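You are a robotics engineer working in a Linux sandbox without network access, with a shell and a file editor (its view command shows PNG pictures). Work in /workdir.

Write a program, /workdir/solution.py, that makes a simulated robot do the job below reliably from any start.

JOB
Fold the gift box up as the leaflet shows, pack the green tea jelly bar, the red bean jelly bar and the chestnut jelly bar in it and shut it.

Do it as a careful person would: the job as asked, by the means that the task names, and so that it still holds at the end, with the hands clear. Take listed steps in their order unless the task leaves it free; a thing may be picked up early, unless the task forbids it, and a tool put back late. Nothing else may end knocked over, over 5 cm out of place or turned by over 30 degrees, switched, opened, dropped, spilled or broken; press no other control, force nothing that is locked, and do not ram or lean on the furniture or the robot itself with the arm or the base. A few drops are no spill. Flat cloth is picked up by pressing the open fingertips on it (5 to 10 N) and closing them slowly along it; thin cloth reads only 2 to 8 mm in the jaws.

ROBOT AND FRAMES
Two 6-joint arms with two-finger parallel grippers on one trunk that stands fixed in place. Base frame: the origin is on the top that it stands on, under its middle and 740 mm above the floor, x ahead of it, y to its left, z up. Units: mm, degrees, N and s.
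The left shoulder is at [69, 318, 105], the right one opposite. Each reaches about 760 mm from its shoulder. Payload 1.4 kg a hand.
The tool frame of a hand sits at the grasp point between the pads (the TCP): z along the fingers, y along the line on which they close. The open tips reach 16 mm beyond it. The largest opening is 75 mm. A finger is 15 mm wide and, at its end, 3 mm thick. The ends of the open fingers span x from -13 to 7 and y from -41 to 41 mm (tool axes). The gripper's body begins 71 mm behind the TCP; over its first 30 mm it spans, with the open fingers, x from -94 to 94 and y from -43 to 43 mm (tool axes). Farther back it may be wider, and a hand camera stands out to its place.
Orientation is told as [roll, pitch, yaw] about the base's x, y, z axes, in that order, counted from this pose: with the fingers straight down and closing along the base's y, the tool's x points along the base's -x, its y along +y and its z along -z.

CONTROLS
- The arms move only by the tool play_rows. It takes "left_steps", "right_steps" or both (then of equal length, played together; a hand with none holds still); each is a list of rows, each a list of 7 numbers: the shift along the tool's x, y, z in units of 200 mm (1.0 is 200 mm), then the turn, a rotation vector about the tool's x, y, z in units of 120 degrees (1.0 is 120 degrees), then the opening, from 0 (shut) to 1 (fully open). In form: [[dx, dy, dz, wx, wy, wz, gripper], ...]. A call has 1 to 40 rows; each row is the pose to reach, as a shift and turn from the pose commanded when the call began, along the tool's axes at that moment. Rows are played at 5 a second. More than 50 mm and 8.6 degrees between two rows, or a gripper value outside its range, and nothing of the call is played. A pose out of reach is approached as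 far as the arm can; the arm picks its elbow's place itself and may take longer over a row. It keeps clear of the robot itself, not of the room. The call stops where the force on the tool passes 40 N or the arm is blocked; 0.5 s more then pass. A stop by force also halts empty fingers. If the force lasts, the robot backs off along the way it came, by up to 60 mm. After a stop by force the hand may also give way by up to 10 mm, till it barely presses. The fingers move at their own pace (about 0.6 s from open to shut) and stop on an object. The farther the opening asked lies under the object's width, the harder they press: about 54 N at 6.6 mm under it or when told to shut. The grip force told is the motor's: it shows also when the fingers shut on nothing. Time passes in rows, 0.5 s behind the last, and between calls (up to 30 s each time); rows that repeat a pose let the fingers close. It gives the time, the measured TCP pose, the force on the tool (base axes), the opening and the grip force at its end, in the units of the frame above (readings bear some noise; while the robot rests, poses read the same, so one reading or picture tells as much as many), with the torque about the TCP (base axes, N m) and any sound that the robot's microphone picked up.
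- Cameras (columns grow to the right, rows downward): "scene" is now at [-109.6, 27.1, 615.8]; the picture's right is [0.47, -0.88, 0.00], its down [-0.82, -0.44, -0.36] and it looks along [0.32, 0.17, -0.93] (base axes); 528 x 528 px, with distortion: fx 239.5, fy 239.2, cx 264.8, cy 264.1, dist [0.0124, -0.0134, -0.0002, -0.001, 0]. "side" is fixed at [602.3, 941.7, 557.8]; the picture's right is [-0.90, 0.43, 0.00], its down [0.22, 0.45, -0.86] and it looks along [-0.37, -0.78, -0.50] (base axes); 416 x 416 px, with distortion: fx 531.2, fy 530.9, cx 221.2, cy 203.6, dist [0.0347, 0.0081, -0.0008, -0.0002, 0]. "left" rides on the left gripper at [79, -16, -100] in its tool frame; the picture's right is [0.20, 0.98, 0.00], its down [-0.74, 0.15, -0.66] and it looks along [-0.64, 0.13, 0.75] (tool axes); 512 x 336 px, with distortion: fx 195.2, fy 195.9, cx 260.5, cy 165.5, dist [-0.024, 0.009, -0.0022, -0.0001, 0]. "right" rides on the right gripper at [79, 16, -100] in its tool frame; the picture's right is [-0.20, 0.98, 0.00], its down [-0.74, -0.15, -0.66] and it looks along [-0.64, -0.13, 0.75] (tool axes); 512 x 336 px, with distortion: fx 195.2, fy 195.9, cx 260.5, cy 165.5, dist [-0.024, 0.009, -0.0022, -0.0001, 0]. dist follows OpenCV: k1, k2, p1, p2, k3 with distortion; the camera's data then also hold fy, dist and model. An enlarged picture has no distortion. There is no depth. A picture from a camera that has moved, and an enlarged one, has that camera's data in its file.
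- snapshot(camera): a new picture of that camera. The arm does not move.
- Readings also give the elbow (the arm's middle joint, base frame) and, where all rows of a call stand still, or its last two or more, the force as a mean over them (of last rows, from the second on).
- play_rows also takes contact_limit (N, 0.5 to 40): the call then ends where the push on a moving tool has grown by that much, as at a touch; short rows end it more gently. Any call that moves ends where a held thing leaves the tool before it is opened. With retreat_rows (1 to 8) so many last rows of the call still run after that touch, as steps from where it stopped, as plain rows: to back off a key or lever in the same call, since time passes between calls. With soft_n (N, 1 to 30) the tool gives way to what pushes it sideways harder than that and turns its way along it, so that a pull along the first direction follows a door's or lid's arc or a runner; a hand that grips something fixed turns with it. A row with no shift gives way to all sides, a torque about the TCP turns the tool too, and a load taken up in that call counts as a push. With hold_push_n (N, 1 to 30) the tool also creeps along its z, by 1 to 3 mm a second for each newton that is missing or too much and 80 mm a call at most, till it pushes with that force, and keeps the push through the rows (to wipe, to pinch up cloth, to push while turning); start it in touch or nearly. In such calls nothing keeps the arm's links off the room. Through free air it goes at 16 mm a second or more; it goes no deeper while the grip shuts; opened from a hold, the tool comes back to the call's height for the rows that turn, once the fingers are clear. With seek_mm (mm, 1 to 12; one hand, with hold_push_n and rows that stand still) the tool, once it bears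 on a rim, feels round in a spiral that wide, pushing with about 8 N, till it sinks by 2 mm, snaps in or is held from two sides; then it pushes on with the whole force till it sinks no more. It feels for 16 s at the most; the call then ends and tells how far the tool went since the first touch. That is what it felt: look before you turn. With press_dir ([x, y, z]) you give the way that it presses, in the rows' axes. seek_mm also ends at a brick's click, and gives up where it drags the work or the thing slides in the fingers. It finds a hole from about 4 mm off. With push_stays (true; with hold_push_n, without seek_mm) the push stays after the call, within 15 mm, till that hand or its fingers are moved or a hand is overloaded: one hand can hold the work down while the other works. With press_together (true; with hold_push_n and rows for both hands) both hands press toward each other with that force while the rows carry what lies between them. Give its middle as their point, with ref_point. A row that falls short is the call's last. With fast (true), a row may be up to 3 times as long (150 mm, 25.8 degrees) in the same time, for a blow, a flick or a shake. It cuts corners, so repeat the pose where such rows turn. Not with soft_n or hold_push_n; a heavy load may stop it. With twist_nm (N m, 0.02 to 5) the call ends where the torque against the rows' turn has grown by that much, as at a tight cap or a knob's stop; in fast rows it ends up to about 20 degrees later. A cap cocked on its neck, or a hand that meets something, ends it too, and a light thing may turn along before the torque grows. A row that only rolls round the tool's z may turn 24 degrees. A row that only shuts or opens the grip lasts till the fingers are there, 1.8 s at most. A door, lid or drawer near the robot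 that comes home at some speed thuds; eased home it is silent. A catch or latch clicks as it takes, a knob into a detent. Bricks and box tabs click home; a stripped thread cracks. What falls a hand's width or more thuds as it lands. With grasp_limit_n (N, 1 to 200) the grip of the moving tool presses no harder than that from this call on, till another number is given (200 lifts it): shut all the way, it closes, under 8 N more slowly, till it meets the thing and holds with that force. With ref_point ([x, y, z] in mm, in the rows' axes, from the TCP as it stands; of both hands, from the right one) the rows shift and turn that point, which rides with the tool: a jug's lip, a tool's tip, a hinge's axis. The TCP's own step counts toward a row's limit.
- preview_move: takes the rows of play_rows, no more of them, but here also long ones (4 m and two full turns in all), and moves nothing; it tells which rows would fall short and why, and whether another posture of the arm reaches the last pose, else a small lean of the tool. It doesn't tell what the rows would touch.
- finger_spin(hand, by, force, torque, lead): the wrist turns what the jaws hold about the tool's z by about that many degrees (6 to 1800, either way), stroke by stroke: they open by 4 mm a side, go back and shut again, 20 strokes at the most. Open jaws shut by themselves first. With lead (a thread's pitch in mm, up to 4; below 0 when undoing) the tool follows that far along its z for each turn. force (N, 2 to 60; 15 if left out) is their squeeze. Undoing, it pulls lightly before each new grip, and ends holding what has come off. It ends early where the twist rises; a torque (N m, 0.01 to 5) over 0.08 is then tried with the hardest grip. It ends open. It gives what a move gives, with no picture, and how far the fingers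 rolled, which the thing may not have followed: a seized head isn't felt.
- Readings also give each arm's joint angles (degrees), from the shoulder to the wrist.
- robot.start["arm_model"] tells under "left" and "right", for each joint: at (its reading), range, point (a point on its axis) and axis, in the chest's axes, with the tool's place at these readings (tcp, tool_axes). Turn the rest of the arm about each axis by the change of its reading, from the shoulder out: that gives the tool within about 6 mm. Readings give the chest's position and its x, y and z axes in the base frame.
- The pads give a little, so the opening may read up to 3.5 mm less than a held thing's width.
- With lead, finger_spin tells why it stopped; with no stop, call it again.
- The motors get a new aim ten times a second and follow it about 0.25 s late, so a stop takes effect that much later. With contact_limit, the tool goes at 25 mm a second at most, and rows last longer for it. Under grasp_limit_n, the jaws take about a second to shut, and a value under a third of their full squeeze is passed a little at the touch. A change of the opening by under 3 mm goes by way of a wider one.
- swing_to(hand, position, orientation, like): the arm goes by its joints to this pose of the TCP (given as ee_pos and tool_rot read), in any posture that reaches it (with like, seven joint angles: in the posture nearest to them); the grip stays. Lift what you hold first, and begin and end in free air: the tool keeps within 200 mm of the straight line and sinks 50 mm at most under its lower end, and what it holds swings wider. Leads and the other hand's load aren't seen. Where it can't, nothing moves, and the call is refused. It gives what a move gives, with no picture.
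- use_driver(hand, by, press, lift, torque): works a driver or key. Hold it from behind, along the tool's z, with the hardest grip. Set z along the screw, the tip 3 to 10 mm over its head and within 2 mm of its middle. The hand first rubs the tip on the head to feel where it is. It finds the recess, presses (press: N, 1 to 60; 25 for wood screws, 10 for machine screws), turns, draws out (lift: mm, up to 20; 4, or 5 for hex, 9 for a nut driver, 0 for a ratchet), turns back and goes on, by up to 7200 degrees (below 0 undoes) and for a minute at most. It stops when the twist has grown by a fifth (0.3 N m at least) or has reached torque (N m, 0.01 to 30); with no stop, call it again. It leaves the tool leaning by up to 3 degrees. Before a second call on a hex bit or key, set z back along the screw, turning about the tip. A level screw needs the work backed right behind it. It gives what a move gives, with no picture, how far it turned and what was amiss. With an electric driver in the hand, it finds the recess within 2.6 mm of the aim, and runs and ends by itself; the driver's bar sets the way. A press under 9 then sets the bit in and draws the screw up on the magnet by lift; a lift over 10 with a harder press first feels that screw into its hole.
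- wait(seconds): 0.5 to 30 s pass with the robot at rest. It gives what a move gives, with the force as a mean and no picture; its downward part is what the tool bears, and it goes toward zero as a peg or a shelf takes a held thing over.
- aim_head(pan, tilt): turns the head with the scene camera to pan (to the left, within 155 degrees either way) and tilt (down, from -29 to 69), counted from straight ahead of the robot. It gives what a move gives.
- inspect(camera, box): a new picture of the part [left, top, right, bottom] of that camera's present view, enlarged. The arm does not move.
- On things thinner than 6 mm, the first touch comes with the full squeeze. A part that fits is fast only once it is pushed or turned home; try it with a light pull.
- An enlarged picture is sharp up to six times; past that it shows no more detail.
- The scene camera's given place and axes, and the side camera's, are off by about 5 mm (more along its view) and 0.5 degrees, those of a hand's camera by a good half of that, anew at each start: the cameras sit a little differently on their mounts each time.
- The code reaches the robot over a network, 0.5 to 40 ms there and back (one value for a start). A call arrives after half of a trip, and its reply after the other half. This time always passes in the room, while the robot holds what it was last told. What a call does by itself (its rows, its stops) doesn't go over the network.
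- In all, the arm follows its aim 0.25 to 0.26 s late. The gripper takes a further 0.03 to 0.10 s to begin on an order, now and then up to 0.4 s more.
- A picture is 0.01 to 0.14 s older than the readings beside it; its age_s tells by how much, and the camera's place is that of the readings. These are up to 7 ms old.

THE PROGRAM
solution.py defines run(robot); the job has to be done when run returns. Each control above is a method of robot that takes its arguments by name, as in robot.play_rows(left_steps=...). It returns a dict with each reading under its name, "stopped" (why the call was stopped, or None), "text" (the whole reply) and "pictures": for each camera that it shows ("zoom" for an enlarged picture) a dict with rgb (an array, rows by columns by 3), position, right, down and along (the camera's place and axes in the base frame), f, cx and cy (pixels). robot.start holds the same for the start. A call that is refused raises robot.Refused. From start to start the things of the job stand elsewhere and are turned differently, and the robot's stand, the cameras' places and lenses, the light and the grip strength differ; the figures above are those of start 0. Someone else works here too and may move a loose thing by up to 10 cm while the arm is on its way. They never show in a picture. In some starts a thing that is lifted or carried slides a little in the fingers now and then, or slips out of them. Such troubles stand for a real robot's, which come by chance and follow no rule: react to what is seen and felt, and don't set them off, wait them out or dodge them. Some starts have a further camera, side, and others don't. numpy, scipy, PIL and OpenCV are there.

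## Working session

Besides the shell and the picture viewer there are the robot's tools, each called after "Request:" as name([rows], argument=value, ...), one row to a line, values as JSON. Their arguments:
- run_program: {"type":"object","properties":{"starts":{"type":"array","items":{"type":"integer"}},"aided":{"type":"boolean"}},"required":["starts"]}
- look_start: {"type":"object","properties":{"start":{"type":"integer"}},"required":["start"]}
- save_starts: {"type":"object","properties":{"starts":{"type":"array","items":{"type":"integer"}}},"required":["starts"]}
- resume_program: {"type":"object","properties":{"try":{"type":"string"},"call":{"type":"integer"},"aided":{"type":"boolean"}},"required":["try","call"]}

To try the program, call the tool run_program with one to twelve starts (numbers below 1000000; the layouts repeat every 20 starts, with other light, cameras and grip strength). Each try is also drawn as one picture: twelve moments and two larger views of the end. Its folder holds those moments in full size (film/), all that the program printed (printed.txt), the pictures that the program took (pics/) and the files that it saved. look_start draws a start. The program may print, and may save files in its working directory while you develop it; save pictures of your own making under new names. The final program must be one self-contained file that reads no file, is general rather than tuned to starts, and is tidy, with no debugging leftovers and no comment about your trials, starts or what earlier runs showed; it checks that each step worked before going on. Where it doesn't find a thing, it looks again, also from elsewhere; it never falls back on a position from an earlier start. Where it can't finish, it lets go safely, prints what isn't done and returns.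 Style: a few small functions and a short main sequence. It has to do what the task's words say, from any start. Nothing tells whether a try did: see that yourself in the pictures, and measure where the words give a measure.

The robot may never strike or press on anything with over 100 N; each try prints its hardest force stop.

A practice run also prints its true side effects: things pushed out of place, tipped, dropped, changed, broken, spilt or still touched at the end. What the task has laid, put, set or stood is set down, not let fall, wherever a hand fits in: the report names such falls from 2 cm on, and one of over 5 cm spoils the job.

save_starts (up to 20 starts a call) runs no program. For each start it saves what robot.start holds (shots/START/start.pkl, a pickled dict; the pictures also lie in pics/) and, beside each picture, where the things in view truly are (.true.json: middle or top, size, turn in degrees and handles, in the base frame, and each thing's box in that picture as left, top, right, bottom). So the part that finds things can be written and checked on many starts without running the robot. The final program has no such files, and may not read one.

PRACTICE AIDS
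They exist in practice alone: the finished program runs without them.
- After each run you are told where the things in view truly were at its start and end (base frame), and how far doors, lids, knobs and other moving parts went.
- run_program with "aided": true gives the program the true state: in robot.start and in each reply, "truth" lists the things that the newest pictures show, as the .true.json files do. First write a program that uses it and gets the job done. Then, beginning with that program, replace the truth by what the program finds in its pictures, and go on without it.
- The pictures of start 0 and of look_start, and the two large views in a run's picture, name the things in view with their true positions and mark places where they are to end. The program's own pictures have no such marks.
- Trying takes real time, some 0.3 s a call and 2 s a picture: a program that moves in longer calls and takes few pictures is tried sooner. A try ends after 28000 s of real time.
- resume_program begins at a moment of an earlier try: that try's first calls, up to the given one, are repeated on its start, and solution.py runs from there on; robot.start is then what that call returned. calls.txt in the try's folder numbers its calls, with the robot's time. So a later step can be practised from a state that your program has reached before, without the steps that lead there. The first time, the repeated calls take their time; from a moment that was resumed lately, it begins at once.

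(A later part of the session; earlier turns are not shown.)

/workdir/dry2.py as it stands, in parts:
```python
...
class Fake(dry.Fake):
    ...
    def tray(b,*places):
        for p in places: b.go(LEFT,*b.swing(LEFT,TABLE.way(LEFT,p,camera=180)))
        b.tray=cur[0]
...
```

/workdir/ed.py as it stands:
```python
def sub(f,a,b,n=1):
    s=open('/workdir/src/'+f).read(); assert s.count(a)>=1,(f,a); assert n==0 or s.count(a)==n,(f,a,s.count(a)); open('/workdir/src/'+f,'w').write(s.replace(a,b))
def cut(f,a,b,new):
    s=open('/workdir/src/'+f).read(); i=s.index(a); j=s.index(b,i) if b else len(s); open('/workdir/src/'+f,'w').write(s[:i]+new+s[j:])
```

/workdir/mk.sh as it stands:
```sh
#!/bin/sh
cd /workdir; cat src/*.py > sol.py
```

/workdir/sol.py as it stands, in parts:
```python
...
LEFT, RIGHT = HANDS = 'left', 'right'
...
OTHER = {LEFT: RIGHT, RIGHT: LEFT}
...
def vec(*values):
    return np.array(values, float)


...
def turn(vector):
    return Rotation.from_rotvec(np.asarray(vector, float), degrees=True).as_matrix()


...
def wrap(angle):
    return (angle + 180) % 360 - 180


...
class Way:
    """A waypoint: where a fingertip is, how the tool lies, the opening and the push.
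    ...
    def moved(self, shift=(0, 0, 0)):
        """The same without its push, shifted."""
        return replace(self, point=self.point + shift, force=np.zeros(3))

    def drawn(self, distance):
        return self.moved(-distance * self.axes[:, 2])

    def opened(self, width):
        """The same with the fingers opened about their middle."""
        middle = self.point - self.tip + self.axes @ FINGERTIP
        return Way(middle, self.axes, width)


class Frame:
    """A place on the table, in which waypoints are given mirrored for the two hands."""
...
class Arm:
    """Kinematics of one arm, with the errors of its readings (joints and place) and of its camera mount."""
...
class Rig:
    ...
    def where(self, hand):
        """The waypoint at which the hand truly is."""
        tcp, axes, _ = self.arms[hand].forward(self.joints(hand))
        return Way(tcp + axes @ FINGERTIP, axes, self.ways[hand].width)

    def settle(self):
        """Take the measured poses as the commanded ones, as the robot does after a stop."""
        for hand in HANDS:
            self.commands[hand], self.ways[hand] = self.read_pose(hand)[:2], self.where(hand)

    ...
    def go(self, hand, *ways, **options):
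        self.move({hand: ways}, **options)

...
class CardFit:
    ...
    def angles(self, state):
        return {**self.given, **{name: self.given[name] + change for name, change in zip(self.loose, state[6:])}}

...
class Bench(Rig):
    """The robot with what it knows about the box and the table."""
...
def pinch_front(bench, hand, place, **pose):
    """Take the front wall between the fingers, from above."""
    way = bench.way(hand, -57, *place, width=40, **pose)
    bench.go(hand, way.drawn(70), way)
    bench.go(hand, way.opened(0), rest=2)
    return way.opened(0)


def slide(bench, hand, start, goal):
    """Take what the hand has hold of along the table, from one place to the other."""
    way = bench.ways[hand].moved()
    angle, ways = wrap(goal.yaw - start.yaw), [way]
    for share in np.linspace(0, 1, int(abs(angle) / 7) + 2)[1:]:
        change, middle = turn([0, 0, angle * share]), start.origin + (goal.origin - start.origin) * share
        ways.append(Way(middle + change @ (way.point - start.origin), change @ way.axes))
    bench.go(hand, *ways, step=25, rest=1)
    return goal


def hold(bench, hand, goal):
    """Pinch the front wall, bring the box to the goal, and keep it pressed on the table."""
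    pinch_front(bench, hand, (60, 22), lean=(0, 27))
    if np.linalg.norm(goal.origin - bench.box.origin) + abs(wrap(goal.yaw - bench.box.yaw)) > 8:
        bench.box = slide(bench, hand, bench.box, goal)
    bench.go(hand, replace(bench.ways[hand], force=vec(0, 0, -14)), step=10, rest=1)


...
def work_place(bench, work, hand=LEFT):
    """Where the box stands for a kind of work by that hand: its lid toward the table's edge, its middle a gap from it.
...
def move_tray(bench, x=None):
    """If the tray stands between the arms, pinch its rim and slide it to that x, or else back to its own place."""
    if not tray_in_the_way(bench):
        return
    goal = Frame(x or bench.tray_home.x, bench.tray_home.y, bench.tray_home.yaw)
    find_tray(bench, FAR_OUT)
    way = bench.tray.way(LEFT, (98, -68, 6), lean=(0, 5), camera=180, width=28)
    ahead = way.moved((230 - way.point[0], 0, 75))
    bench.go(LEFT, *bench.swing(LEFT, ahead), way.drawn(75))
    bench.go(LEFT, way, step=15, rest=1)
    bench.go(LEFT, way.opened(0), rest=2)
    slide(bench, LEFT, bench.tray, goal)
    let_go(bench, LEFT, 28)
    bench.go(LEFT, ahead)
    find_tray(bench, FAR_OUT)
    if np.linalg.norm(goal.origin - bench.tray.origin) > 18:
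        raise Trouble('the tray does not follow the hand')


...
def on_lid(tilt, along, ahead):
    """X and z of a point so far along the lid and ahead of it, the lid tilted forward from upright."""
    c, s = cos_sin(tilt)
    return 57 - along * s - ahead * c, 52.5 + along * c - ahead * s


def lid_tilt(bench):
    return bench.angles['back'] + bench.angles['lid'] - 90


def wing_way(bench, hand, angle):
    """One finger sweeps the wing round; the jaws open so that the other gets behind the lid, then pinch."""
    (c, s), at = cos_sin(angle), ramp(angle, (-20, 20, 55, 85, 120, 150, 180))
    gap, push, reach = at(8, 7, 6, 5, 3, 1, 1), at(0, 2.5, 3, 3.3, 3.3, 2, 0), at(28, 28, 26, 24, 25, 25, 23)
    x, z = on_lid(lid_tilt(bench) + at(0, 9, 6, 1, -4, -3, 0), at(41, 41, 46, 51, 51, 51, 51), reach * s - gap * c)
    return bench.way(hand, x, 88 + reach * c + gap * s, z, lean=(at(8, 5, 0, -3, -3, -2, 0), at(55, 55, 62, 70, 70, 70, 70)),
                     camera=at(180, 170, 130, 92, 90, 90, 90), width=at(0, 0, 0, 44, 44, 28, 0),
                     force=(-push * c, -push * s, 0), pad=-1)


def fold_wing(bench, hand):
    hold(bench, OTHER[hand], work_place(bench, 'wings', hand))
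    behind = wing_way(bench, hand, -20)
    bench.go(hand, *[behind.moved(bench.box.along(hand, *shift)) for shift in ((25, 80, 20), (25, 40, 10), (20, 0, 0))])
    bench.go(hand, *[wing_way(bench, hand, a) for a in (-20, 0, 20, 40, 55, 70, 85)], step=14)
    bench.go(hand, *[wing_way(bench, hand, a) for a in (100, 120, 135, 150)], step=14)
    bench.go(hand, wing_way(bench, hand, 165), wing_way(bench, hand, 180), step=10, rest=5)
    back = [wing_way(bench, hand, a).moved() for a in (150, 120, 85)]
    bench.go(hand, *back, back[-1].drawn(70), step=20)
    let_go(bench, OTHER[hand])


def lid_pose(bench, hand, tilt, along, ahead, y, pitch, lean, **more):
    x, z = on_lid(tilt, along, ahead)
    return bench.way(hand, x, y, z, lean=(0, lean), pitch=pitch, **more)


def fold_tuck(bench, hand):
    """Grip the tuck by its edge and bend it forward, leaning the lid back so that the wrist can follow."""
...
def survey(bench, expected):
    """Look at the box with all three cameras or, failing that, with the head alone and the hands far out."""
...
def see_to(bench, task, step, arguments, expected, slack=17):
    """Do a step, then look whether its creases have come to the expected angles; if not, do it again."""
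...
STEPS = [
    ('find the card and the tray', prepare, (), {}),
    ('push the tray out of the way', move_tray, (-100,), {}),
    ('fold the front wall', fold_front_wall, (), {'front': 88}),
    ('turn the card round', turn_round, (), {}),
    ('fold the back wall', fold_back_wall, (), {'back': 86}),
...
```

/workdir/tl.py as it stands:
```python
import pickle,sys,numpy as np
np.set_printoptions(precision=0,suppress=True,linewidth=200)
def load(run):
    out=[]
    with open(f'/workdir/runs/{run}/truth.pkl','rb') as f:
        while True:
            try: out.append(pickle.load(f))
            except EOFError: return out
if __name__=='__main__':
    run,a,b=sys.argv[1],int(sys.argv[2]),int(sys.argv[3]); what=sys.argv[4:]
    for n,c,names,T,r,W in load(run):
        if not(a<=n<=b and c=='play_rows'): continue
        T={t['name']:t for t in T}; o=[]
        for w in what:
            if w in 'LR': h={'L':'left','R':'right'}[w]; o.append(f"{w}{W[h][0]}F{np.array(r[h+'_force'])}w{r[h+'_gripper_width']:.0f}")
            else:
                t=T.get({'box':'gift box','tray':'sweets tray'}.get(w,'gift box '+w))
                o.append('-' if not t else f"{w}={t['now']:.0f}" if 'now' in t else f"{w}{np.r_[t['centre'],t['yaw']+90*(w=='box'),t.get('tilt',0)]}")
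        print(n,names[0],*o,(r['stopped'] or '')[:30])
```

```bash
cd /workdir; python3 tl.py 087_start99 349 362 R box lid "right lid wing" "back wall";  python3 tl.py 087_start119 367 378 R box lid "right lid wing" "back wall"; python3 tl.py 086_start72 288 298 R box lid "right lid wing" "back wall"; python3 - <<'E'
import numpy as np,sol
from sol import *
np.set_printoptions(precision=0,suppress=True)
class B: 
    box=Frame(0,0,0)
    def way(s,hand,*p,**k): return s.box.way(hand,p,**k)
b=B()
for t in (0,10,19):
    b.angles={'back':90,'lid':t}
    print(t,[wing_way(b,RIGHT,a).point for a in (-20,0,20,55,85,120,150,180)])
E
```

```text
349 pinch_front:780 R[ 295. -245.   97.]F[-0.  0. -0.]w0 box[249. -30.   1. -12.   0.] lid=17 right lid wing=6 back wall=92 
350 pinch_front:781 R[ 295. -245.   97.]F[0. 1. 0.]w0 box[250. -30.   1. -12.   0.] lid=17 right lid wing=6 back wall=92 
351 slide:792 R[ 295. -245.   97.]F[0. 1. 1.]w0 box[248. -28.   1.  -9.   0.] lid=17 right lid wing=6 back wall=92 
352 hold:801 R[ 295. -245.   97.]F[ 1. -0. -0.]w0 box[248. -28.   1.  -9.   0.] lid=17 right lid wing=6 back wall=92 
353 fold_wing:1276 R[ 297. -148.   96.]F[ 2. -0.  1.]w0 box[248. -28.   1.  -9.   0.] - right lid wing=6 - 
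354 fold_wing:1277 R[ 267. -123.  104.]F[1. 1. 1.]w44 box[247. -28.   1.  -9.   0.] - right lid wing=12 - 
355 fold_wing:1278 R[278. -99. 102.]F[-0. -1.  1.]w28 box[248. -27.   1.  -8.   0.] lid=27 right lid wing=15 - 
356 fold_wing:1279 R[266. -96. 100.]F[ 0. -0. -0.]w0 box[248. -27.   1.  -9.   0.] lid=25 right lid wing=13 - 
357 fold_wing:1281 R[ 245. -189.  114.]F[-1.  1. -0.]w44 box[246. -28.   1. -10.   0.] - right lid wing=7 - 
358 let_go:764 R[ 245. -189.  114.]F[ 0.  1. -1.]w44 box[246. -28.   1.  -9.   0.] - right lid wing=7 - 
359 let_go:765 R[ 245. -189.  114.]F[-0.  0.  0.]w44 box[246. -26.   1. -10.   0.] - right lid wing=7 - 
360 aside:639 R[ 295. -245.   96.]F[ 0.  0. -0.]w0 box[246. -26.   1. -10.   0.] - right lid wing=7 - 
367 pinch_front:780 R[ 294. -246.   98.]F[ 1.  0. -1.]w0 box[245. -34.   1. -10.   0.] lid=8 right lid wing=1 back wall=92 
368 pinch_front:781 R[ 294. -246.   98.]F[-0.  0. -0.]w0 box[246. -35.   1. -11.   0.] lid=7 right lid wing=1 back wall=92 
369 slide:792 R[ 294. -246.   98.]F[0. 0. 0.]w0 box[248. -32.   2.  -9.   1.] lid=7 right lid wing=1 back wall=92 
370 hold:801 R[ 294. -246.   98.]F[ 0.  1. -1.]w0 box[248. -31.   2.  -9.   1.] lid=7 right lid wing=1 back wall=92 
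371 fold_wing:1276 R[ 311. -149.   95.]F[ 2. -1. -0.]w0 box[248. -31.   2.  -9.   1.] - right lid wing=1 - 
372 fold_wing:1277 R[ 271. -124.  101.]F[ 2. -2.  1.]w44 box[248. -31.   1.  -9.   0.] - right lid wing=87 - 
373 fold_wing:1278 R[ 286. -100.  103.]F[-2. -0. -1.]w28 box[248. -31.   1.  -9.   0.] lid=1 right lid wing=150 - 
374 fold_wing:1279 R[282. -98. 103.]F[ 1. -2. -0.]w4 box[248. -31.   1.  -9.   0.] lid=2 right lid wing=172 - 
375 fold_wing:1281 R[ 259. -192.  120.]F[-0.  0. -0.]w44 box[248. -31.   1.  -9.   0.] - right lid wing=93 back wall=91 
376 let_go:764 R[ 259. -192.  120.]F[-1. -0.  0.]w44 box[247. -31.   1.  -9.   0.] - right lid wing=93 back wall=91 
377 let_go:765 R[ 259. -192.  120.]F[-1.  1.  0.]w44 box[247. -31.   1.  -9.   0.] - right lid wing=93 - 
378 aside:639 R[ 294. -245.   99.]F[-0.  0. -1.]w0 box[247. -31.   1.  -9.   0.] - right lid wing=93 - 
288 pinch_front:780 R[ 295. -247.   99.]F[0. 0. 0.]w0 box[272.  -9.   1.   2.   0.] lid=0 right lid wing=0 back wall=87 
289 pinch_front:781 R[ 295. -247.   99.]F[-1. -1.  0.]w0 box[272.  -9.   1.   2.   0.] lid=0 right lid wing=0 back wall=87 
290 slide:792 R[ 295. -247.   99.]F[-0. -0. -1.]w0 box[267.  -5.   1.   0.   0.] lid=0 right lid wing=0 back wall=87 
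291 hold:801 R[ 295. -247.   99.]F[ 0.  0. -0.]w0 box[267.  -5.   1.   0.   0.] lid=0 right lid wing=0 back wall=87 
292 fold_wing:1268 R[ 361. -115.   89.]F[ 2. -1.  1.]w0 box[267.  -5.   1.   0.   0.] - right lid wing=0 - 
293 fold_wing:1269 R[318. -95. 105.]F[-0. -1.  2.]w44 box[267.  -4.   1.   0.   0.] - right lid wing=88 - 
294 fold_wing:1270 R[332. -71. 107.]F[-1. -0.  1.]w28 box[267.  -4.   1.   0.   0.] lid=-6 right lid wing=141 - 
295 fold_wing:1271 R[324. -69. 105.]F[ 0. -5.  2.]w4 box[267.  -4.   1.   0.   0.] lid=4 right lid wing=172 - 
296 fold_wing:1273 R[ 316. -162.  126.]F[-2.  2. -1.]w44 box[267.  -4.   1.   0.   0.] - right lid wing=94 back wall=88 
297 let_go:764 R[ 316. -162.  127.]F[-0.  1.  0.]w44 box[267.  -4.   1.   0.   0.] - right lid wing=94 back wall=88 
298 let_go:765 R[ 316. -162.  127.]F[-0. -0. -0.]w44 box[267.  -1.   1.   0.   0.] - right lid wing=94 - 
0 [array([  74., -112.,   94.]), array([  61., -116.,   94.]), array([  48., -117.,   93.]), array([  34., -108.,   96.]), array([ 33., -95., 103.]), array([ 37., -78., 105.]), array([ 46., -67., 104.]), array([ 56., -65., 104.])]
10 [array([  67., -112.,   96.]), array([  54., -116.,   94.]), array([  41., -117.,   90.]), array([  27., -108.,   92.]), array([ 24., -95.,  98.]), array([ 29., -78., 101.]), array([ 38., -67., 101.]), array([ 47., -65., 103.])]
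19 [array([  60., -112.,   97.]), array([  48., -116.,   93.]), array([  35., -117.,   87.]), array([  21., -108.,   87.]), array([ 17., -95.,  92.]), array([ 21., -78.,  96.]), array([ 30., -67.,  98.]), array([ 39., -65., 100.])]
```

```bash
cd /workdir; python3 - <<'E'
from ed import *
sub('d_walls.py','''    bench.go(hand, way.drawn(70), way)
    bench.go(hand, way.opened(0), rest=2)
    return way.opened(0)
''','''    bench.go(hand, way.drawn(70), rest=1)
    bench.go(hand, way, step=25)
    bench.go(hand, way.opened(0), rest=2)
''')
cut('d_walls.py','def slide(','def hold(','''def slide(bench, hand, start, goal):
    """Take what the hand has hold of along the table, from one place toward the other; returns where it has got to."""
    way = bench.ways[hand].moved()
    angle, ways, lag = wrap(goal.yaw - start.yaw), [way], bench.where(hand).point - way.point
    for share in np.linspace(0, 1, int(abs(angle) / 7) + 2)[1:]:
        change, middle = turn([0, 0, angle * share]), start.origin + (goal.origin - start.origin) * share
        ways.append(Way(middle + change @ (way.point - start.origin), change @ way.axes))
    bench.go(hand, *ways, step=25, rest=1)
    return Frame(goal.x, goal.y + (bench.where(hand).point - ways[-1].point - change @ lag)[1], goal.yaw)


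''')
sub('d_walls.py','''    way = bench.tray.way(LEFT, (98, -68, 6), lean=(0, 5), camera=180, width=28)
''','''    way = bench.tray.way(LEFT, (98, -68, 4), lean=(0, 5), camera=180, width=28)
''')
sub('d_walls.py','''    bench.go(LEFT, way, step=15, rest=1)
    bench.go(LEFT, way.opened(0), rest=2)
    slide(bench, LEFT, bench.tray, goal)
''','''    bench.go(LEFT, way, replace(way, force=vec(0, 0, -3)), step=15, rest=1)
    bench.go(LEFT, replace(bench.ways[LEFT], width=0), rest=2)
    slide(bench, LEFT, bench.tray, goal)
''')
sub('f_lid.py','''def fold_wing(bench, hand):
    hold(bench, OTHER[hand], work_place(bench, 'wings', hand))
''','''def right_lid(bench, hand):
    """Push a lid that leans forward so far back that it springs upright."""
    ways = [lid_pose(bench, hand, tilt, 85, 9, 55, 0, 55, camera=180) for tilt in (lid_tilt(bench) + 16, 0, -18)]
    bench.go(hand, ways[0].drawn(110))
    bench.go(hand, *ways, step=15, rest=3)
    bench.go(hand, ways[0], ways[0].drawn(110), step=25)
    bench.angles['lid'] = 90 - bench.angles['back']


def fold_wing(bench, hand):
    hold(bench, OTHER[hand], work_place(bench, 'wings', hand))
    if lid_tilt(bench) > 10:
        right_lid(bench, hand)
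''')
lp='''def lid_pose(bench, hand, tilt, along, ahead, y, pitch, lean, **more):
    x, z = on_lid(tilt, along, ahead)
    return bench.way(hand, x, y, z, lean=(0, lean), pitch=pitch, **more)


'''
sub('f_lid.py',lp,'')
sub('f_lid.py','def wing_way(',lp+'def wing_way(')
E
cat >> tail.py <<'E'

_run, _STOP = run, 99
def run(robot):
    import glob
    c = robot.start['clock']
    if c < 0.5: return _run(robot)
    fs = [f for f in sorted(glob.glob('/workdir/runs/*/st_*.pkl')) if abs(float(f.split('st_')[-1][:-4]) - c) < .6]
    index, state = _pickle.load(open(fs[-1], 'rb')); b = Bench.__new__(Bench); print('from', fs[-1], len(fs))
    state.update({k: Frame(*state[k]) for k in ('box', 'tray', 'tray_home') if state[k] is not None}); state['ways'] = {h: Way(**w) for h, w in state['ways'].items()}
    for h, a in state['arms'].items(): state['arms'][h] = Arm.__new__(Arm); state['arms'][h].__dict__.update(a)
    b.__dict__.update(state); b.robot = robot
    for step in STEPS[index:_STOP]:
        try: see_to(b, *step)
        except Trouble as e: print('GIVE UP', e); return
    print('done')
E
./mk.sh; cat sol.py tail.py > solution.py; python3 dry2.py 19 3| tail; sed -n '/^def right_lid/,/^def fold_wing/p' sol.py
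```

```text
   pick green tea (27, 0) 52 [-0.1  0.9]
   pick red bean (27, 0) 28 [-0.   0.9]
   pick chestnut (-9, 12) 1 [-0.1  1. ]
   pick chestnut (27, 0) 37 [-0.9  0. ]
start 19 sim s 625 calls 285
   pick green tea (-9, 12) 17 [1.  0.3]
   pick green tea (27, 0) 34 [-0.9  0. ]
   pick red bean (27, 0) 44 [-0.9 -0.1]
   pick chestnut (27, 0) 69 [-0.9 -0.2]
start 3 sim s 562 calls 251
def right_lid(bench, hand):
    """Push a lid that leans forward so far back that it springs upright."""
    ways = [lid_pose(bench, hand, tilt, 85, 9, 55, 0, 55, camera=180) for tilt in (lid_tilt(bench) + 16, 0, -18)]
    bench.go(hand, ways[0].drawn(110))
    bench.go(hand, *ways, step=15, rest=3)
    bench.go(hand, ways[0], ways[0].drawn(110), step=25)
    bench.angles['lid'] = 90 - bench.angles['back']


def fold_wing(bench, hand):
```

```bash
cd /workdir; ls runs | tail -4; cmp <(cat sol.py tail.py) solution.py && echo same
```

```text
086_start99
087_start119
087_start139
087_start99
same
```

```bash
cd /workdir; python3 - <<'E'
from ed import *
sub('f_lid.py','85, 9, 55, 0, 55, camera=180)','85, 9, 55, 12, 55, camera=180)')
s=open('tail.py').read()
a=s.index("    fs = [f for f"); b=s.index("    index, state")
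s=s[:a]+"    clock = lambda f: float(f.split('st_')[-1][:-4])\n    fs = sorted((f for f in glob.glob(f'/workdir/runs/{_SRC}/st_*.pkl') if clock(f) < c + .6), key=clock)\n"+s[b:]
s=s.replace("b.robot = robot\n","b.robot = robot\n    if abs(clock(fs[-1]) - c) > .6:\n        b.reading.update(robot.start); b.settle(); survey(b, STEPS[index][3])\n").replace("_run, _STOP = run, 99","_run, _STOP, _SRC = run, 99, '087_start139'")
open('tail.py','w').write(s)
E
./mk.sh; cat sol.py tail.py > solution.py; tail -18 solution.py; python3 -c "import solution"
```

```text
_run, _STOP, _SRC = run, 99, '087_start139'
def run(robot):
    import glob
    c = robot.start['clock']
    if c < 0.5: return _run(robot)
    clock = lambda f: float(f.split('st_')[-1][:-4])
    fs = sorted((f for f in glob.glob(f'/workdir/runs/{_SRC}/st_*.pkl') if clock(f) < c + .6), key=clock)
    index, state = _pickle.load(open(fs[-1], 'rb')); b = Bench.__new__(Bench); print('from', fs[-1], len(fs))
    state.update({k: Frame(*state[k]) for k in ('box', 'tray', 'tray_home') if state[k] is not None}); state['ways'] = {h: Way(**w) for h, w in state['ways'].items()}
    for h, a in state['arms'].items(): state['arms'][h] = Arm.__new__(Arm); state['arms'][h].__dict__.update(a)
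    b.__dict__.update(state); b.robot = robot
    if abs(clock(fs[-1]) - c) > .6:
        b.reading.update(robot.start); b.settle(); survey(b, STEPS[index][3])
    for step in STEPS[index:_STOP]:
        try: see_to(b, *step)
        except Trouble as e: print('GIVE UP', e); return
    print('done')
```

Request:
resume_program(try="087_start139", call=304, aided=true)

```text
start 139: the program ran to its end; ended at 899 s after 93 calls; force stops 0; side effects: none; picture: runs/088_start139/film.png
truly, at the start (base frame, mm): gift box middle [151.0, -131.0, 1.0], turned 104.0 degrees; green tea jelly bar middle [192.0, 168.0, 13.0], turned 97.0 degrees; gift box inside top [147.0, -132.0, 2.0], turned 104.0 degrees; red bean jelly bar middle [120.0, 162.0, 13.0], turned 90.0 degrees; chestnut jelly bar middle [49.0, 157.0, 13.0], turned 96.0 degrees; gift box left front ear middle [257.0, -227.0, 1.0], turned to -0.0 degrees (shut 90.0, open 0.0); gift box left inner wall middle [194.0, -304.0, 1.0], turned to 0.0 degrees (shut 90.0, open 0.0); gift box left wall top middle [187.0, -277.0, 1.0], turned to 0.0 degrees (shut 90.0, open 0.0); gift box left outer wall middle [180.0, -250.0, 1.0], turned to -0.0 degrees (shut 90.0, open 0.0); gift box front wall middle [230.0, -112.0, 1.0], turned to 0.0 degrees (shut 90.0, open 0.0); gift box left back ear middle [101.0, -265.0, 1.0], turned to 0.0 degrees (shut 90.0, open 0.0); sweets tray middle [120.0, 162.0, 6.0], turned 94.0 degrees; gift box right front ear middle [201.0, 2.0, 1.0], turned to -0.0 degrees (shut 90.0, open 0.0); gift box back wall middle [71.0, -151.0, 1.0], turned to -0.0 degrees (shut 90.0, open 0.0); gift box left lid wing middle [16.0, -275.0, 1.0], turned to 0.0 degrees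 (shut 90.0, open 0.0); gift box right inner wall middle [108.0, 41.0, 1.0], turned to 0.0 degrees (shut 90.0, open 0.0)
truly, at the end (base frame, mm): gift box middle [206.0, -32.0, 1.0], turned -76.0 degrees; green tea jelly bar middle [226.0, -74.0, 11.0], turned -166.0 degrees; gift box inside top [210.0, -31.0, 2.0], turned -76.0 degrees; red bean jelly bar middle [218.0, -33.0, 11.0], turned -164.0 degrees; chestnut jelly bar middle [206.0, 9.0, 11.0], turned -168.0 degrees; gift box right wall top middle [228.0, -123.0, 53.0], turned to 88.7 degrees (shut 90.0, open 0.0); gift box right back ear middle [259.0, -115.0, 26.0], turned to 89.5 degrees (shut 90.0, open 0.0); gift box right outer wall middle [229.0, -125.0, 27.0], turned to 89.5 degrees (shut 90.0, open 0.0); gift box right inner wall middle [228.0, -120.0, 28.0], turned to 90.5 degrees (shut 90.0, open 0.0); gift box right lid wing middle [226.0, -116.0, 33.0], turned to 93.9 degrees (shut 90.0, open 0.0); gift box right front ear middle [197.0, -131.0, 26.0], turned to 89.5 degrees (shut 90.0, open 0.0); gift box left back ear middle [214.0, 66.0, 26.0], turned to 89.5 degrees (shut 90.0, open 0.0); sweets tray middle [126.0, 164.0, 6.0], turned 94.0 degrees; gift box left wall top middle [183.0, 59.0, 53.0], turned to 88.3 degrees (shut 90.0, open 0.0); gift box left outer wall middle [183.0, 61.0, 27.0], turned to 89.5 degrees (shut 90.0, open 0.0); gift box left inner wall middle [184.0, 56.0, 28.0], turned to 90.9 degrees (shut 90.0, open 0.0)
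truly, parts that move: gift box left front ear turns from 90 (shut) to 0 (open) degrees: -0 at the start, -13.4 to 147.5 on the way, 89.5 at the end; gift box left inner wall turns from 90 (shut) to 0 (open) degrees: 0 at the start, -0.1 to 104.5 on the way, 90.9 at the end; gift box left wall top turns from 90 (shut) to 0 (open) degrees: 0 at the start, -0.7 to 101 on the way, 88.3 at the end; gift box left outer wall turns from 90 (shut) to 0 (open) degrees: -0 at the start, -0.6 to 90.5 on the way, 89.5 at the end; gift box front wall turns from 90 (shut) to 0 (open) degrees: 0 at the start, 0 to 144.2 on the way, 88.2 at the end; gift box left back ear turns from 90 (shut) to 0 (open) degrees: 0 at the start, -27.9 to 151.8 on the way, 89.5 at the end; gift box right front ear turns from 90 (shut) to 0 (open) degrees: -0 at the start, -13.4 to 153 on the way, 89.5 at the end; gift box back wall turns from 90 (shut) to 0 (open) degrees: -0 at the start, -0.2 to 152.6 on the way, 89.2 at the end
from /workdir/runs/087_start139/st_676.4.pkl 14

13@304 (242,-86,0) 89 90 0
14@319 (240,-28,-8) 89 89 -1 =93
15@335 (241,-25,7) 90 88 -1 =96
16@351 (209,-22,13) 98 86 -17 =72 =-17
17@368 (208,-23,13) 100 87 6 (204,-22,15) 97 84 99 =99
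18@389 (200,-20,14) 93 89 94 =94done
```

```bash
cd /workdir; python3 tl.py 088_start139 304 313 L tray;  python3 tl.py 088_start139 368 400 box lid "tuck flap" "front wall" "back wall" | cut -c1-150; sed -i "s/run, 99, '087_start139'/run, 99, '087_start99'/" tail.py; cat sol.py tail.py > solution.py
```

```text
305 find_tray:676 L[349. 328. 106.]F[2. 0. 1.]w0 tray[193. 162.   6.  96.   0.] 
307 move_tray:834 L[290. 120.  79.]F[-2.  1. -1.]w28 tray[193. 162.   6.  96.   0.] 
308 move_tray:835 L[291. 115.   1.]F[-0.  1. -0.]w28 tray[193. 162.   6.  96.   0.] 
309 move_tray:836 L[292. 115.   1.]F[-1. -1.  1.]w3 tray[192. 163.   6.  97.   0.] 
310 slide:792 L[223. 112.   5.]F[ 2. -0.  2.]w3 tray[126. 164.   7.  94.   1.] 
311 let_go:764 L[220. 111.   3.]F[ 0. -0.  0.]w28 tray[126. 164.   6.  94.   0.] 
312 let_go:765 L[219. 116.  77.]F[-2.  1. -2.]w28 tray[126. 164.   6.  94.   0.] 
313 move_tray:839 L[228. 111.  79.]F[-1.  1.  0.]w28 tray[126. 164.   6.  94.   0.] 
369 pinch_front:780 box[213. -32.   1.  14.   0.] lid=-14 tuck flap=71 front wall=88 back wall=84 
370 pinch_front:781 box[213. -32.   1.  14.   0.] lid=-14 - front wall=88 back wall=84 
371 pinch_front:782 box[212. -32.   1.  13.   0.] lid=-14 - front wall=89 back wall=84 
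372 hold:801 box[212. -32.   1.  13.   0.] lid=-14 - front wall=89 back wall=84 
373 nest_upright_lid:1342 box[212. -32.   1.  13.   0.] lid=-14 tuck flap=71 front wall=89 back wall=84 
374 nest_upright_lid:1343 box[212. -32.   1.  13.   0.] lid=11 tuck flap=117 front wall=89 - 
375 let_go:764 box[212. -32.   1.  13.   0.] lid=11 tuck flap=117 front wall=89 - 
376 let_go:765 box[212. -32.   1.  13.   0.] lid=11 tuck flap=117 front wall=89 - 
377 nest_upright_lid:1346 box[212. -32.   1.  13.   0.] lid=11 tuck flap=117 - back wall=84 
379 back_box:1333 box[212. -32.   1.  13.   0.] lid=11 tuck flap=117 front wall=89 back wall=84 
380 back_box:1334 box[212. -32.   1.  13.   0.] lid=11 tuck flap=117 front wall=89 back wall=84 
381 shut_lid:1371 box[212. -32.   1.  13.   0.] lid=81 tuck flap=115 front wall=89 back wall=84 
382 shut_lid:1374 box[209. -32.   1.  15.   0.] lid=89 tuck flap=88 front wall=88 back wall=84 
383 shut_lid:1378 box[208. -32.   1.  15.   0.] lid=98 tuck flap=81 front wall=88 back wall=84 
385 shut_lid:1382 box[208. -32.   1.  15.   0.] lid=97 tuck flap=82 front wall=88 - 
386 aside:639 box[208. -32.   1.  15.   0.] - - - - 
390 press:1388 box[208. -32.   1.  15.   0.] lid=97 tuck flap=82 front wall=88 back wall=84 
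391 press:1388 box[208. -32.   1.  15.   0.] lid=97 tuck flap=82 front wall=88 back wall=84 
392 press:1388 box[206. -32.   1.  14.   0.] lid=91 tuck flap=88 front wall=88 back wall=89 
393 press:1388 box[206. -32.   1.  14.   0.] lid=91 tuck flap=88 front wall=88 back wall=89 
394 aside:639 box[206. -32.   1.  14.   0.] - - - - 
```

View /workdir/runs/088_start139/film.png

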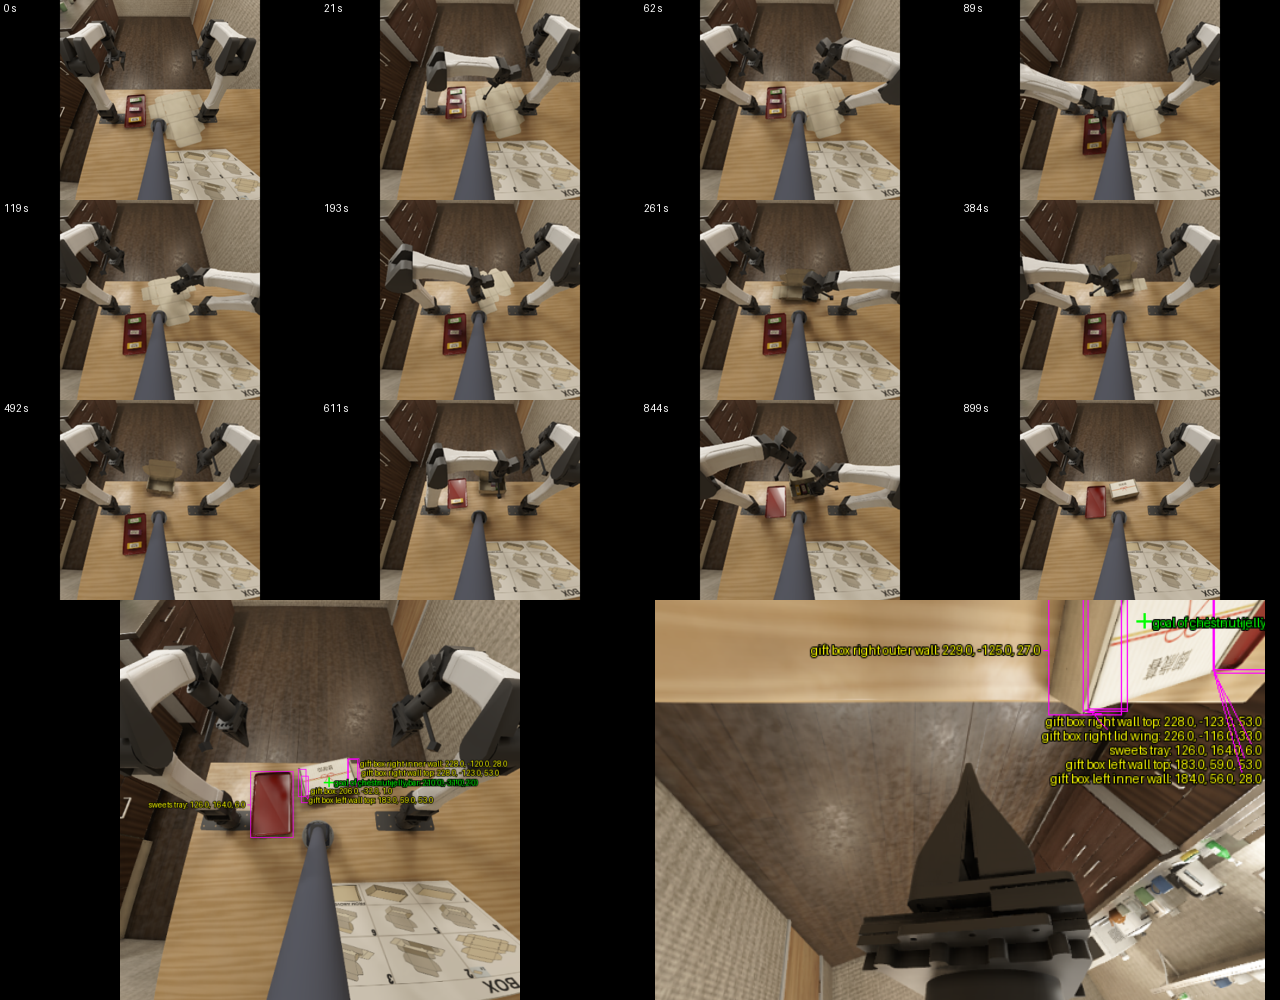

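Request:
resume_program(try="087_start99", call=330, aided=true)

```text
start 99: the program ran to its end; ended at 986 s after 86 calls; force stops 0; side effects: none; picture: runs/089_start99/film.png
truly, at the start (base frame, mm): gift box middle [151.0, -131.0, 1.0], turned 104.0 degrees; green tea jelly bar middle [192.0, 168.0, 13.0], turned 97.0 degrees; gift box inside top [147.0, -132.0, 2.0], turned 104.0 degrees; red bean jelly bar middle [120.0, 162.0, 13.0], turned 90.0 degrees; chestnut jelly bar middle [49.0, 157.0, 13.0], turned 96.0 degrees; gift box left front ear middle [257.0, -227.0, 1.0], turned to -0.0 degrees (shut 90.0, open 0.0); gift box left inner wall middle [194.0, -304.0, 1.0], turned to 0.0 degrees (shut 90.0, open 0.0); gift box left wall top middle [187.0, -277.0, 1.0], turned to 0.0 degrees (shut 90.0, open 0.0); gift box left outer wall middle [180.0, -250.0, 1.0], turned to -0.0 degrees (shut 90.0, open 0.0); gift box front wall middle [230.0, -112.0, 1.0], turned to 0.0 degrees (shut 90.0, open 0.0); gift box left back ear middle [101.0, -265.0, 1.0], turned to 0.0 degrees (shut 90.0, open 0.0); sweets tray middle [120.0, 162.0, 6.0], turned 94.0 degrees; gift box right front ear middle [201.0, 2.0, 1.0], turned to -0.0 degrees (shut 90.0, open 0.0); gift box back wall middle [71.0, -151.0, 1.0], turned to -0.0 degrees (shut 90.0, open 0.0); gift box left lid wing middle [16.0, -275.0, 1.0], turned to 0.0 degrees (shut 90.0, open 0.0); gift box right inner wall middle [108.0, 41.0, 1.0], turned to 0.0 degrees (shut 90.0, open 0.0)
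truly, at the end (base frame, mm): gift box middle [211.0, -23.0, 1.0], turned -80.0 degrees; green tea jelly bar middle [231.0, -59.0, 11.0], turned -167.0 degrees; gift box inside top [215.0, -23.0, 2.0], turned -80.0 degrees; red bean jelly bar middle [217.0, -16.0, 11.0], turned -168.0 degrees; chestnut jelly bar middle [206.0, 29.0, 11.0], turned -169.0 degrees; gift box right wall top middle [228.0, -116.0, 53.0], turned to 89.1 degrees (shut 90.0, open 0.0); gift box right back ear middle [259.0, -110.0, 25.0], turned to 89.5 degrees (shut 90.0, open 0.0); gift box right outer wall middle [229.0, -118.0, 27.0], turned to 89.5 degrees (shut 90.0, open 0.0); gift box right inner wall middle [228.0, -113.0, 28.0], turned to 90.1 degrees (shut 90.0, open 0.0); gift box right lid wing middle [226.0, -108.0, 33.0], turned to 94.0 degrees (shut 90.0, open 0.0); gift box right front ear middle [197.0, -121.0, 26.0], turned to 89.5 degrees (shut 90.0, open 0.0); gift box left back ear middle [225.0, 74.0, 25.0], turned to 89.5 degrees (shut 90.0, open 0.0); gift box left wall top middle [194.0, 69.0, 53.0], turned to 96.7 degrees (shut 90.0, open 0.0); gift box left outer wall middle [194.0, 71.0, 27.0], turned to 89.5 degrees (shut 90.0, open 0.0); sweets tray middle [123.0, 166.0, 6.0], turned 93.0 degrees; gift box left inner wall middle [195.0, 66.0, 27.0], turned to 82.4 degrees (shut 90.0, open 0.0)
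truly, parts that move: gift box left front ear turns from 90 (shut) to 0 (open) degrees: -0 at the start, -11.3 to 146.2 on the way, 89.5 at the end; gift box left inner wall turns from 90 (shut) to 0 (open) degrees: 0 at the start, 0 to 104.6 on the way, 82.4 at the end; gift box left wall top turns from 90 (shut) to 0 (open) degrees: 0 at the start, -0.7 to 99.8 on the way, 96.7 at the end; gift box left outer wall turns from 90 (shut) to 0 (open) degrees: -0 at the start, -0.6 to 90.5 on the way, 89.5 at the end; gift box front wall turns from 90 (shut) to 0 (open) degrees: 0 at the start, 0 to 143.1 on the way, 88.5 at the end; gift box left back ear turns from 90 (shut) to 0 (open) degrees: 0 at the start, -27.6 to 149.7 on the way, 89.5 at the end; gift box right front ear turns from 90 (shut) to 0 (open) degrees: -0 at the start, -11.3 to 158 on the way, 89.5 at the end; gift box back wall turns from 90 (shut) to 0 (open) degrees: -0 at the start, -0.3 to 151.8 on the way, 90.7 at the end
from /workdir/runs/087_start99/st_711.8.pkl 15
 (214,-34,-26) 90 90 15 =-0
14@323 (248,-26,-5) 88 90 1 =95
15@342 (234,-24,7) 89 88 0 =88
16@358 (201,-21,12) 89 86 -17 =71 =-17
17@375 (201,-21,12) 89 88 3 (198,-18,12) 89 86 97 =97
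18@396 (196,-23,11) 89 87 95 =95done
```

```bash
cd /workdir; awk 'length>120{print FILENAME":"FNR": "length": "$0}' src/*.py; python3 - <<'E'
import ast,collections,re
src=open('/workdir/sol.py').read(); t=ast.parse(src)
words=collections.Counter(re.findall(r'\w+',src))
for n in ast.walk(t):
    if isinstance(n,(ast.FunctionDef,ast.ClassDef)) and words[n.name]<2: print('unused',n.name)
    if isinstance(n,ast.FunctionDef):
        used={x.id for x in ast.walk(n) if isinstance(x,ast.Name) and isinstance(x.ctx,ast.Load)}
        stored={x.id for x in ast.walk(n) if isinstance(x,ast.Name) and isinstance(x.ctx,ast.Store)}|{a.arg for a in n.args.args}
        if stored-used-{'_','self'}: print(n.name,stored-used-{'_','self'})
for n in t.body:
    if isinstance(n,ast.Assign):
        for x in ast.walk(n):
            if isinstance(x,ast.Name) and isinstance(x.ctx,ast.Store) and words[x.id]<2: print('unused const',x.id)
    if isinstance(n,(ast.Import,ast.ImportFrom)):
        for a in n.names:
            if words[a.asname or a.name]<2: print('unused import',a.name)
for a in set(re.findall(r'self\.(\w+)',src)):
    if len(re.findall(r'\.'+a+r'\b',src))<2: print('attr',a)
print([ (n.name,n.end_lineno-n.lineno) for n in ast.walk(t) if isinstance(n,ast.FunctionDef) and n.end_lineno-n.lineno>19])
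E
```

```text
src/a_core.py:164: 125:         """How far the arm at a waypoint is from its joints' limits, and its camera from its foot, upper arm and the pole."""
src/a_core.py:168: 133:         return min(2 * slack.min(), np.linalg.norm((camera - foot)[:2]) - 100, np.hypot(camera[0] + 0.2 * camera[2], camera[1]) - 80,
src/b_card.py:18: 122:     wing = [(109.5, 88), (110.5, 94), (114, 101), (121, 109), (131, 117), (143, 124.5), (155, 131), (196, 131), (212, 88)]
src/b_card.py:96: 130:         self.crisp, self.soft, self.hazy = (cv2.GaussianBlur(self.tone, (0, 0), blur) for blur in (0.7, 1.8 * grain, 2.5 * grain))
src/b_card.py:98: 126:         colour = cv2.GaussianBlur(cv2.merge([(green - red) * 40 + 28, (green - blue) * 40 + 10, bright * 10 - 22]), (0, 0), 1)
src/b_card.py:176: 122:         """Tell each pixel by its colour how much it is like the card as it lies now (1) or like its surroundings (-1)."""
src/b_card.py:192: 122:         """For each edge point: how far off the strongest edge within reach is, how strong, and how the state moves it."""
src/b_card.py:212: 121:     """Find the pose that the fits share roughly, among random ones and then among ever nearer neighbours of the best."""
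src/c_job.py:55: 123:         goals = {hand: TABLE.way(hand, (295, max(245, 200 + SIDE[hand] * self.box.y), 98), (0, 24), 160) for hand in hands}
src/c_job.py:57: 126:             self.move({hand: [(way := self.ways[hand]).moved((0, 0, max(0, 85 - way.point[2]))), goal.opened(way.width), goal]
src/c_job.py:113: 125:     view, (tcp, axes, _), (true_tcp, true_axes, _) = View(picture, shading, grain), pose, arm.forward(arm.true_joints(*pose))
src/d_walls.py:71: 127:     wide, narrow = {'back': ((100, 0, 0), (100, 0, 0)), 'sides': ((70, 0, 0), (48, 0, -9)), 'bars': ((70, 0, 0), (48, -86, 0)),
src/d_walls.py:114: 123:     x, z = (51.5 * c - 14 * lean_s, 51.5 * s - 14 * lean_c) if angle < 72 else np.multiply(at(0, 0, 0, 38, 41, 43), (c, s))
src/d_walls.py:128: 122:         pull = vec(bench.edge + 30 - front_way(bench, lifter, 0).point[0], np.clip(bench.box.y, -50, 50) - bench.box.y, 0)
src/d_walls.py:194: 136:         (0, 1), (15, 1.2), (30, 1.2), (45, 1.2), (60, 1.2), (75, 1.4), (90, 1.6), (103, 2), (115, 2.6), (125, 3.2), (135, 4))], step=22)
src/e_bars.py:19: 121:                                 np.minimum(green - blue - np.abs(red - green) - 0.16, red - green + 0.08)]) / 0.12, 0, 1)
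src/e_bars.py:49: 128:         turned = cv2.warpAffine(tones, cv2.getRotationMatrix2D((half, half), yaw, 1), xs.shape, borderMode=cv2.BORDER_REPLICATE)
src/e_bars.py:176: 126:         if -47 < xs.min() and xs.max() < 63 and np.abs(ys).max() < 85 and len(free_places(packed.values())) + len(packed) > 2:
src/f_lid.py:25: 125:     return bench.way(hand, x, 88 + reach * c + gap * s, z, lean=(at(8, 5, 0, -3, -3, -2, 0), at(55, 55, 62, 70, 70, 70, 70)),
src/f_lid.py:90: 123:     """Come down astride the tuck's crease and close in on it; then the other hand goes from the front wall to the back."""
src/f_lid.py:96: 121:                      for values in zip(tilts, (73, 84, 98, 110), (53, 48, 42, 34), (0.5, 2, 3.5, 3.5))], step=12, rest=3)
src/f_lid.py:123: 123:         bench.go(hand, *[nest_way(bench, hand, a, 114) for a in (15, 28, 40, 50, 58, 66, 75) if a > tilt], step=12, rest=1)
src/f_lid.py:140: 124:         bench.move({LEFT: [bench.way(LEFT, -59 - gap, 0, z, lean=(-18, 35), force=(push, 0, 0)) for gap, z, push in stages],
src/f_lid.py:141: 128:                     RIGHT: [behind_way(bench, RIGHT, 65 + gap, 0, z + 4, (-push, 0, 0)) for gap, z, push in stages]}, **options)
src/g_run.py:54: 123:     *[(f'lock the {hand} side', fold_side_wall, (hand,), square(hand, 'side', 'rim', 'lining')) for hand in (RIGHT, LEFT)],
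unused run
attr leg
attr play
[('card_panels', 22), ('fit_card', 21), ('fit_errors', 20), ('fold_ears', 20), ('spread', 20)]
```

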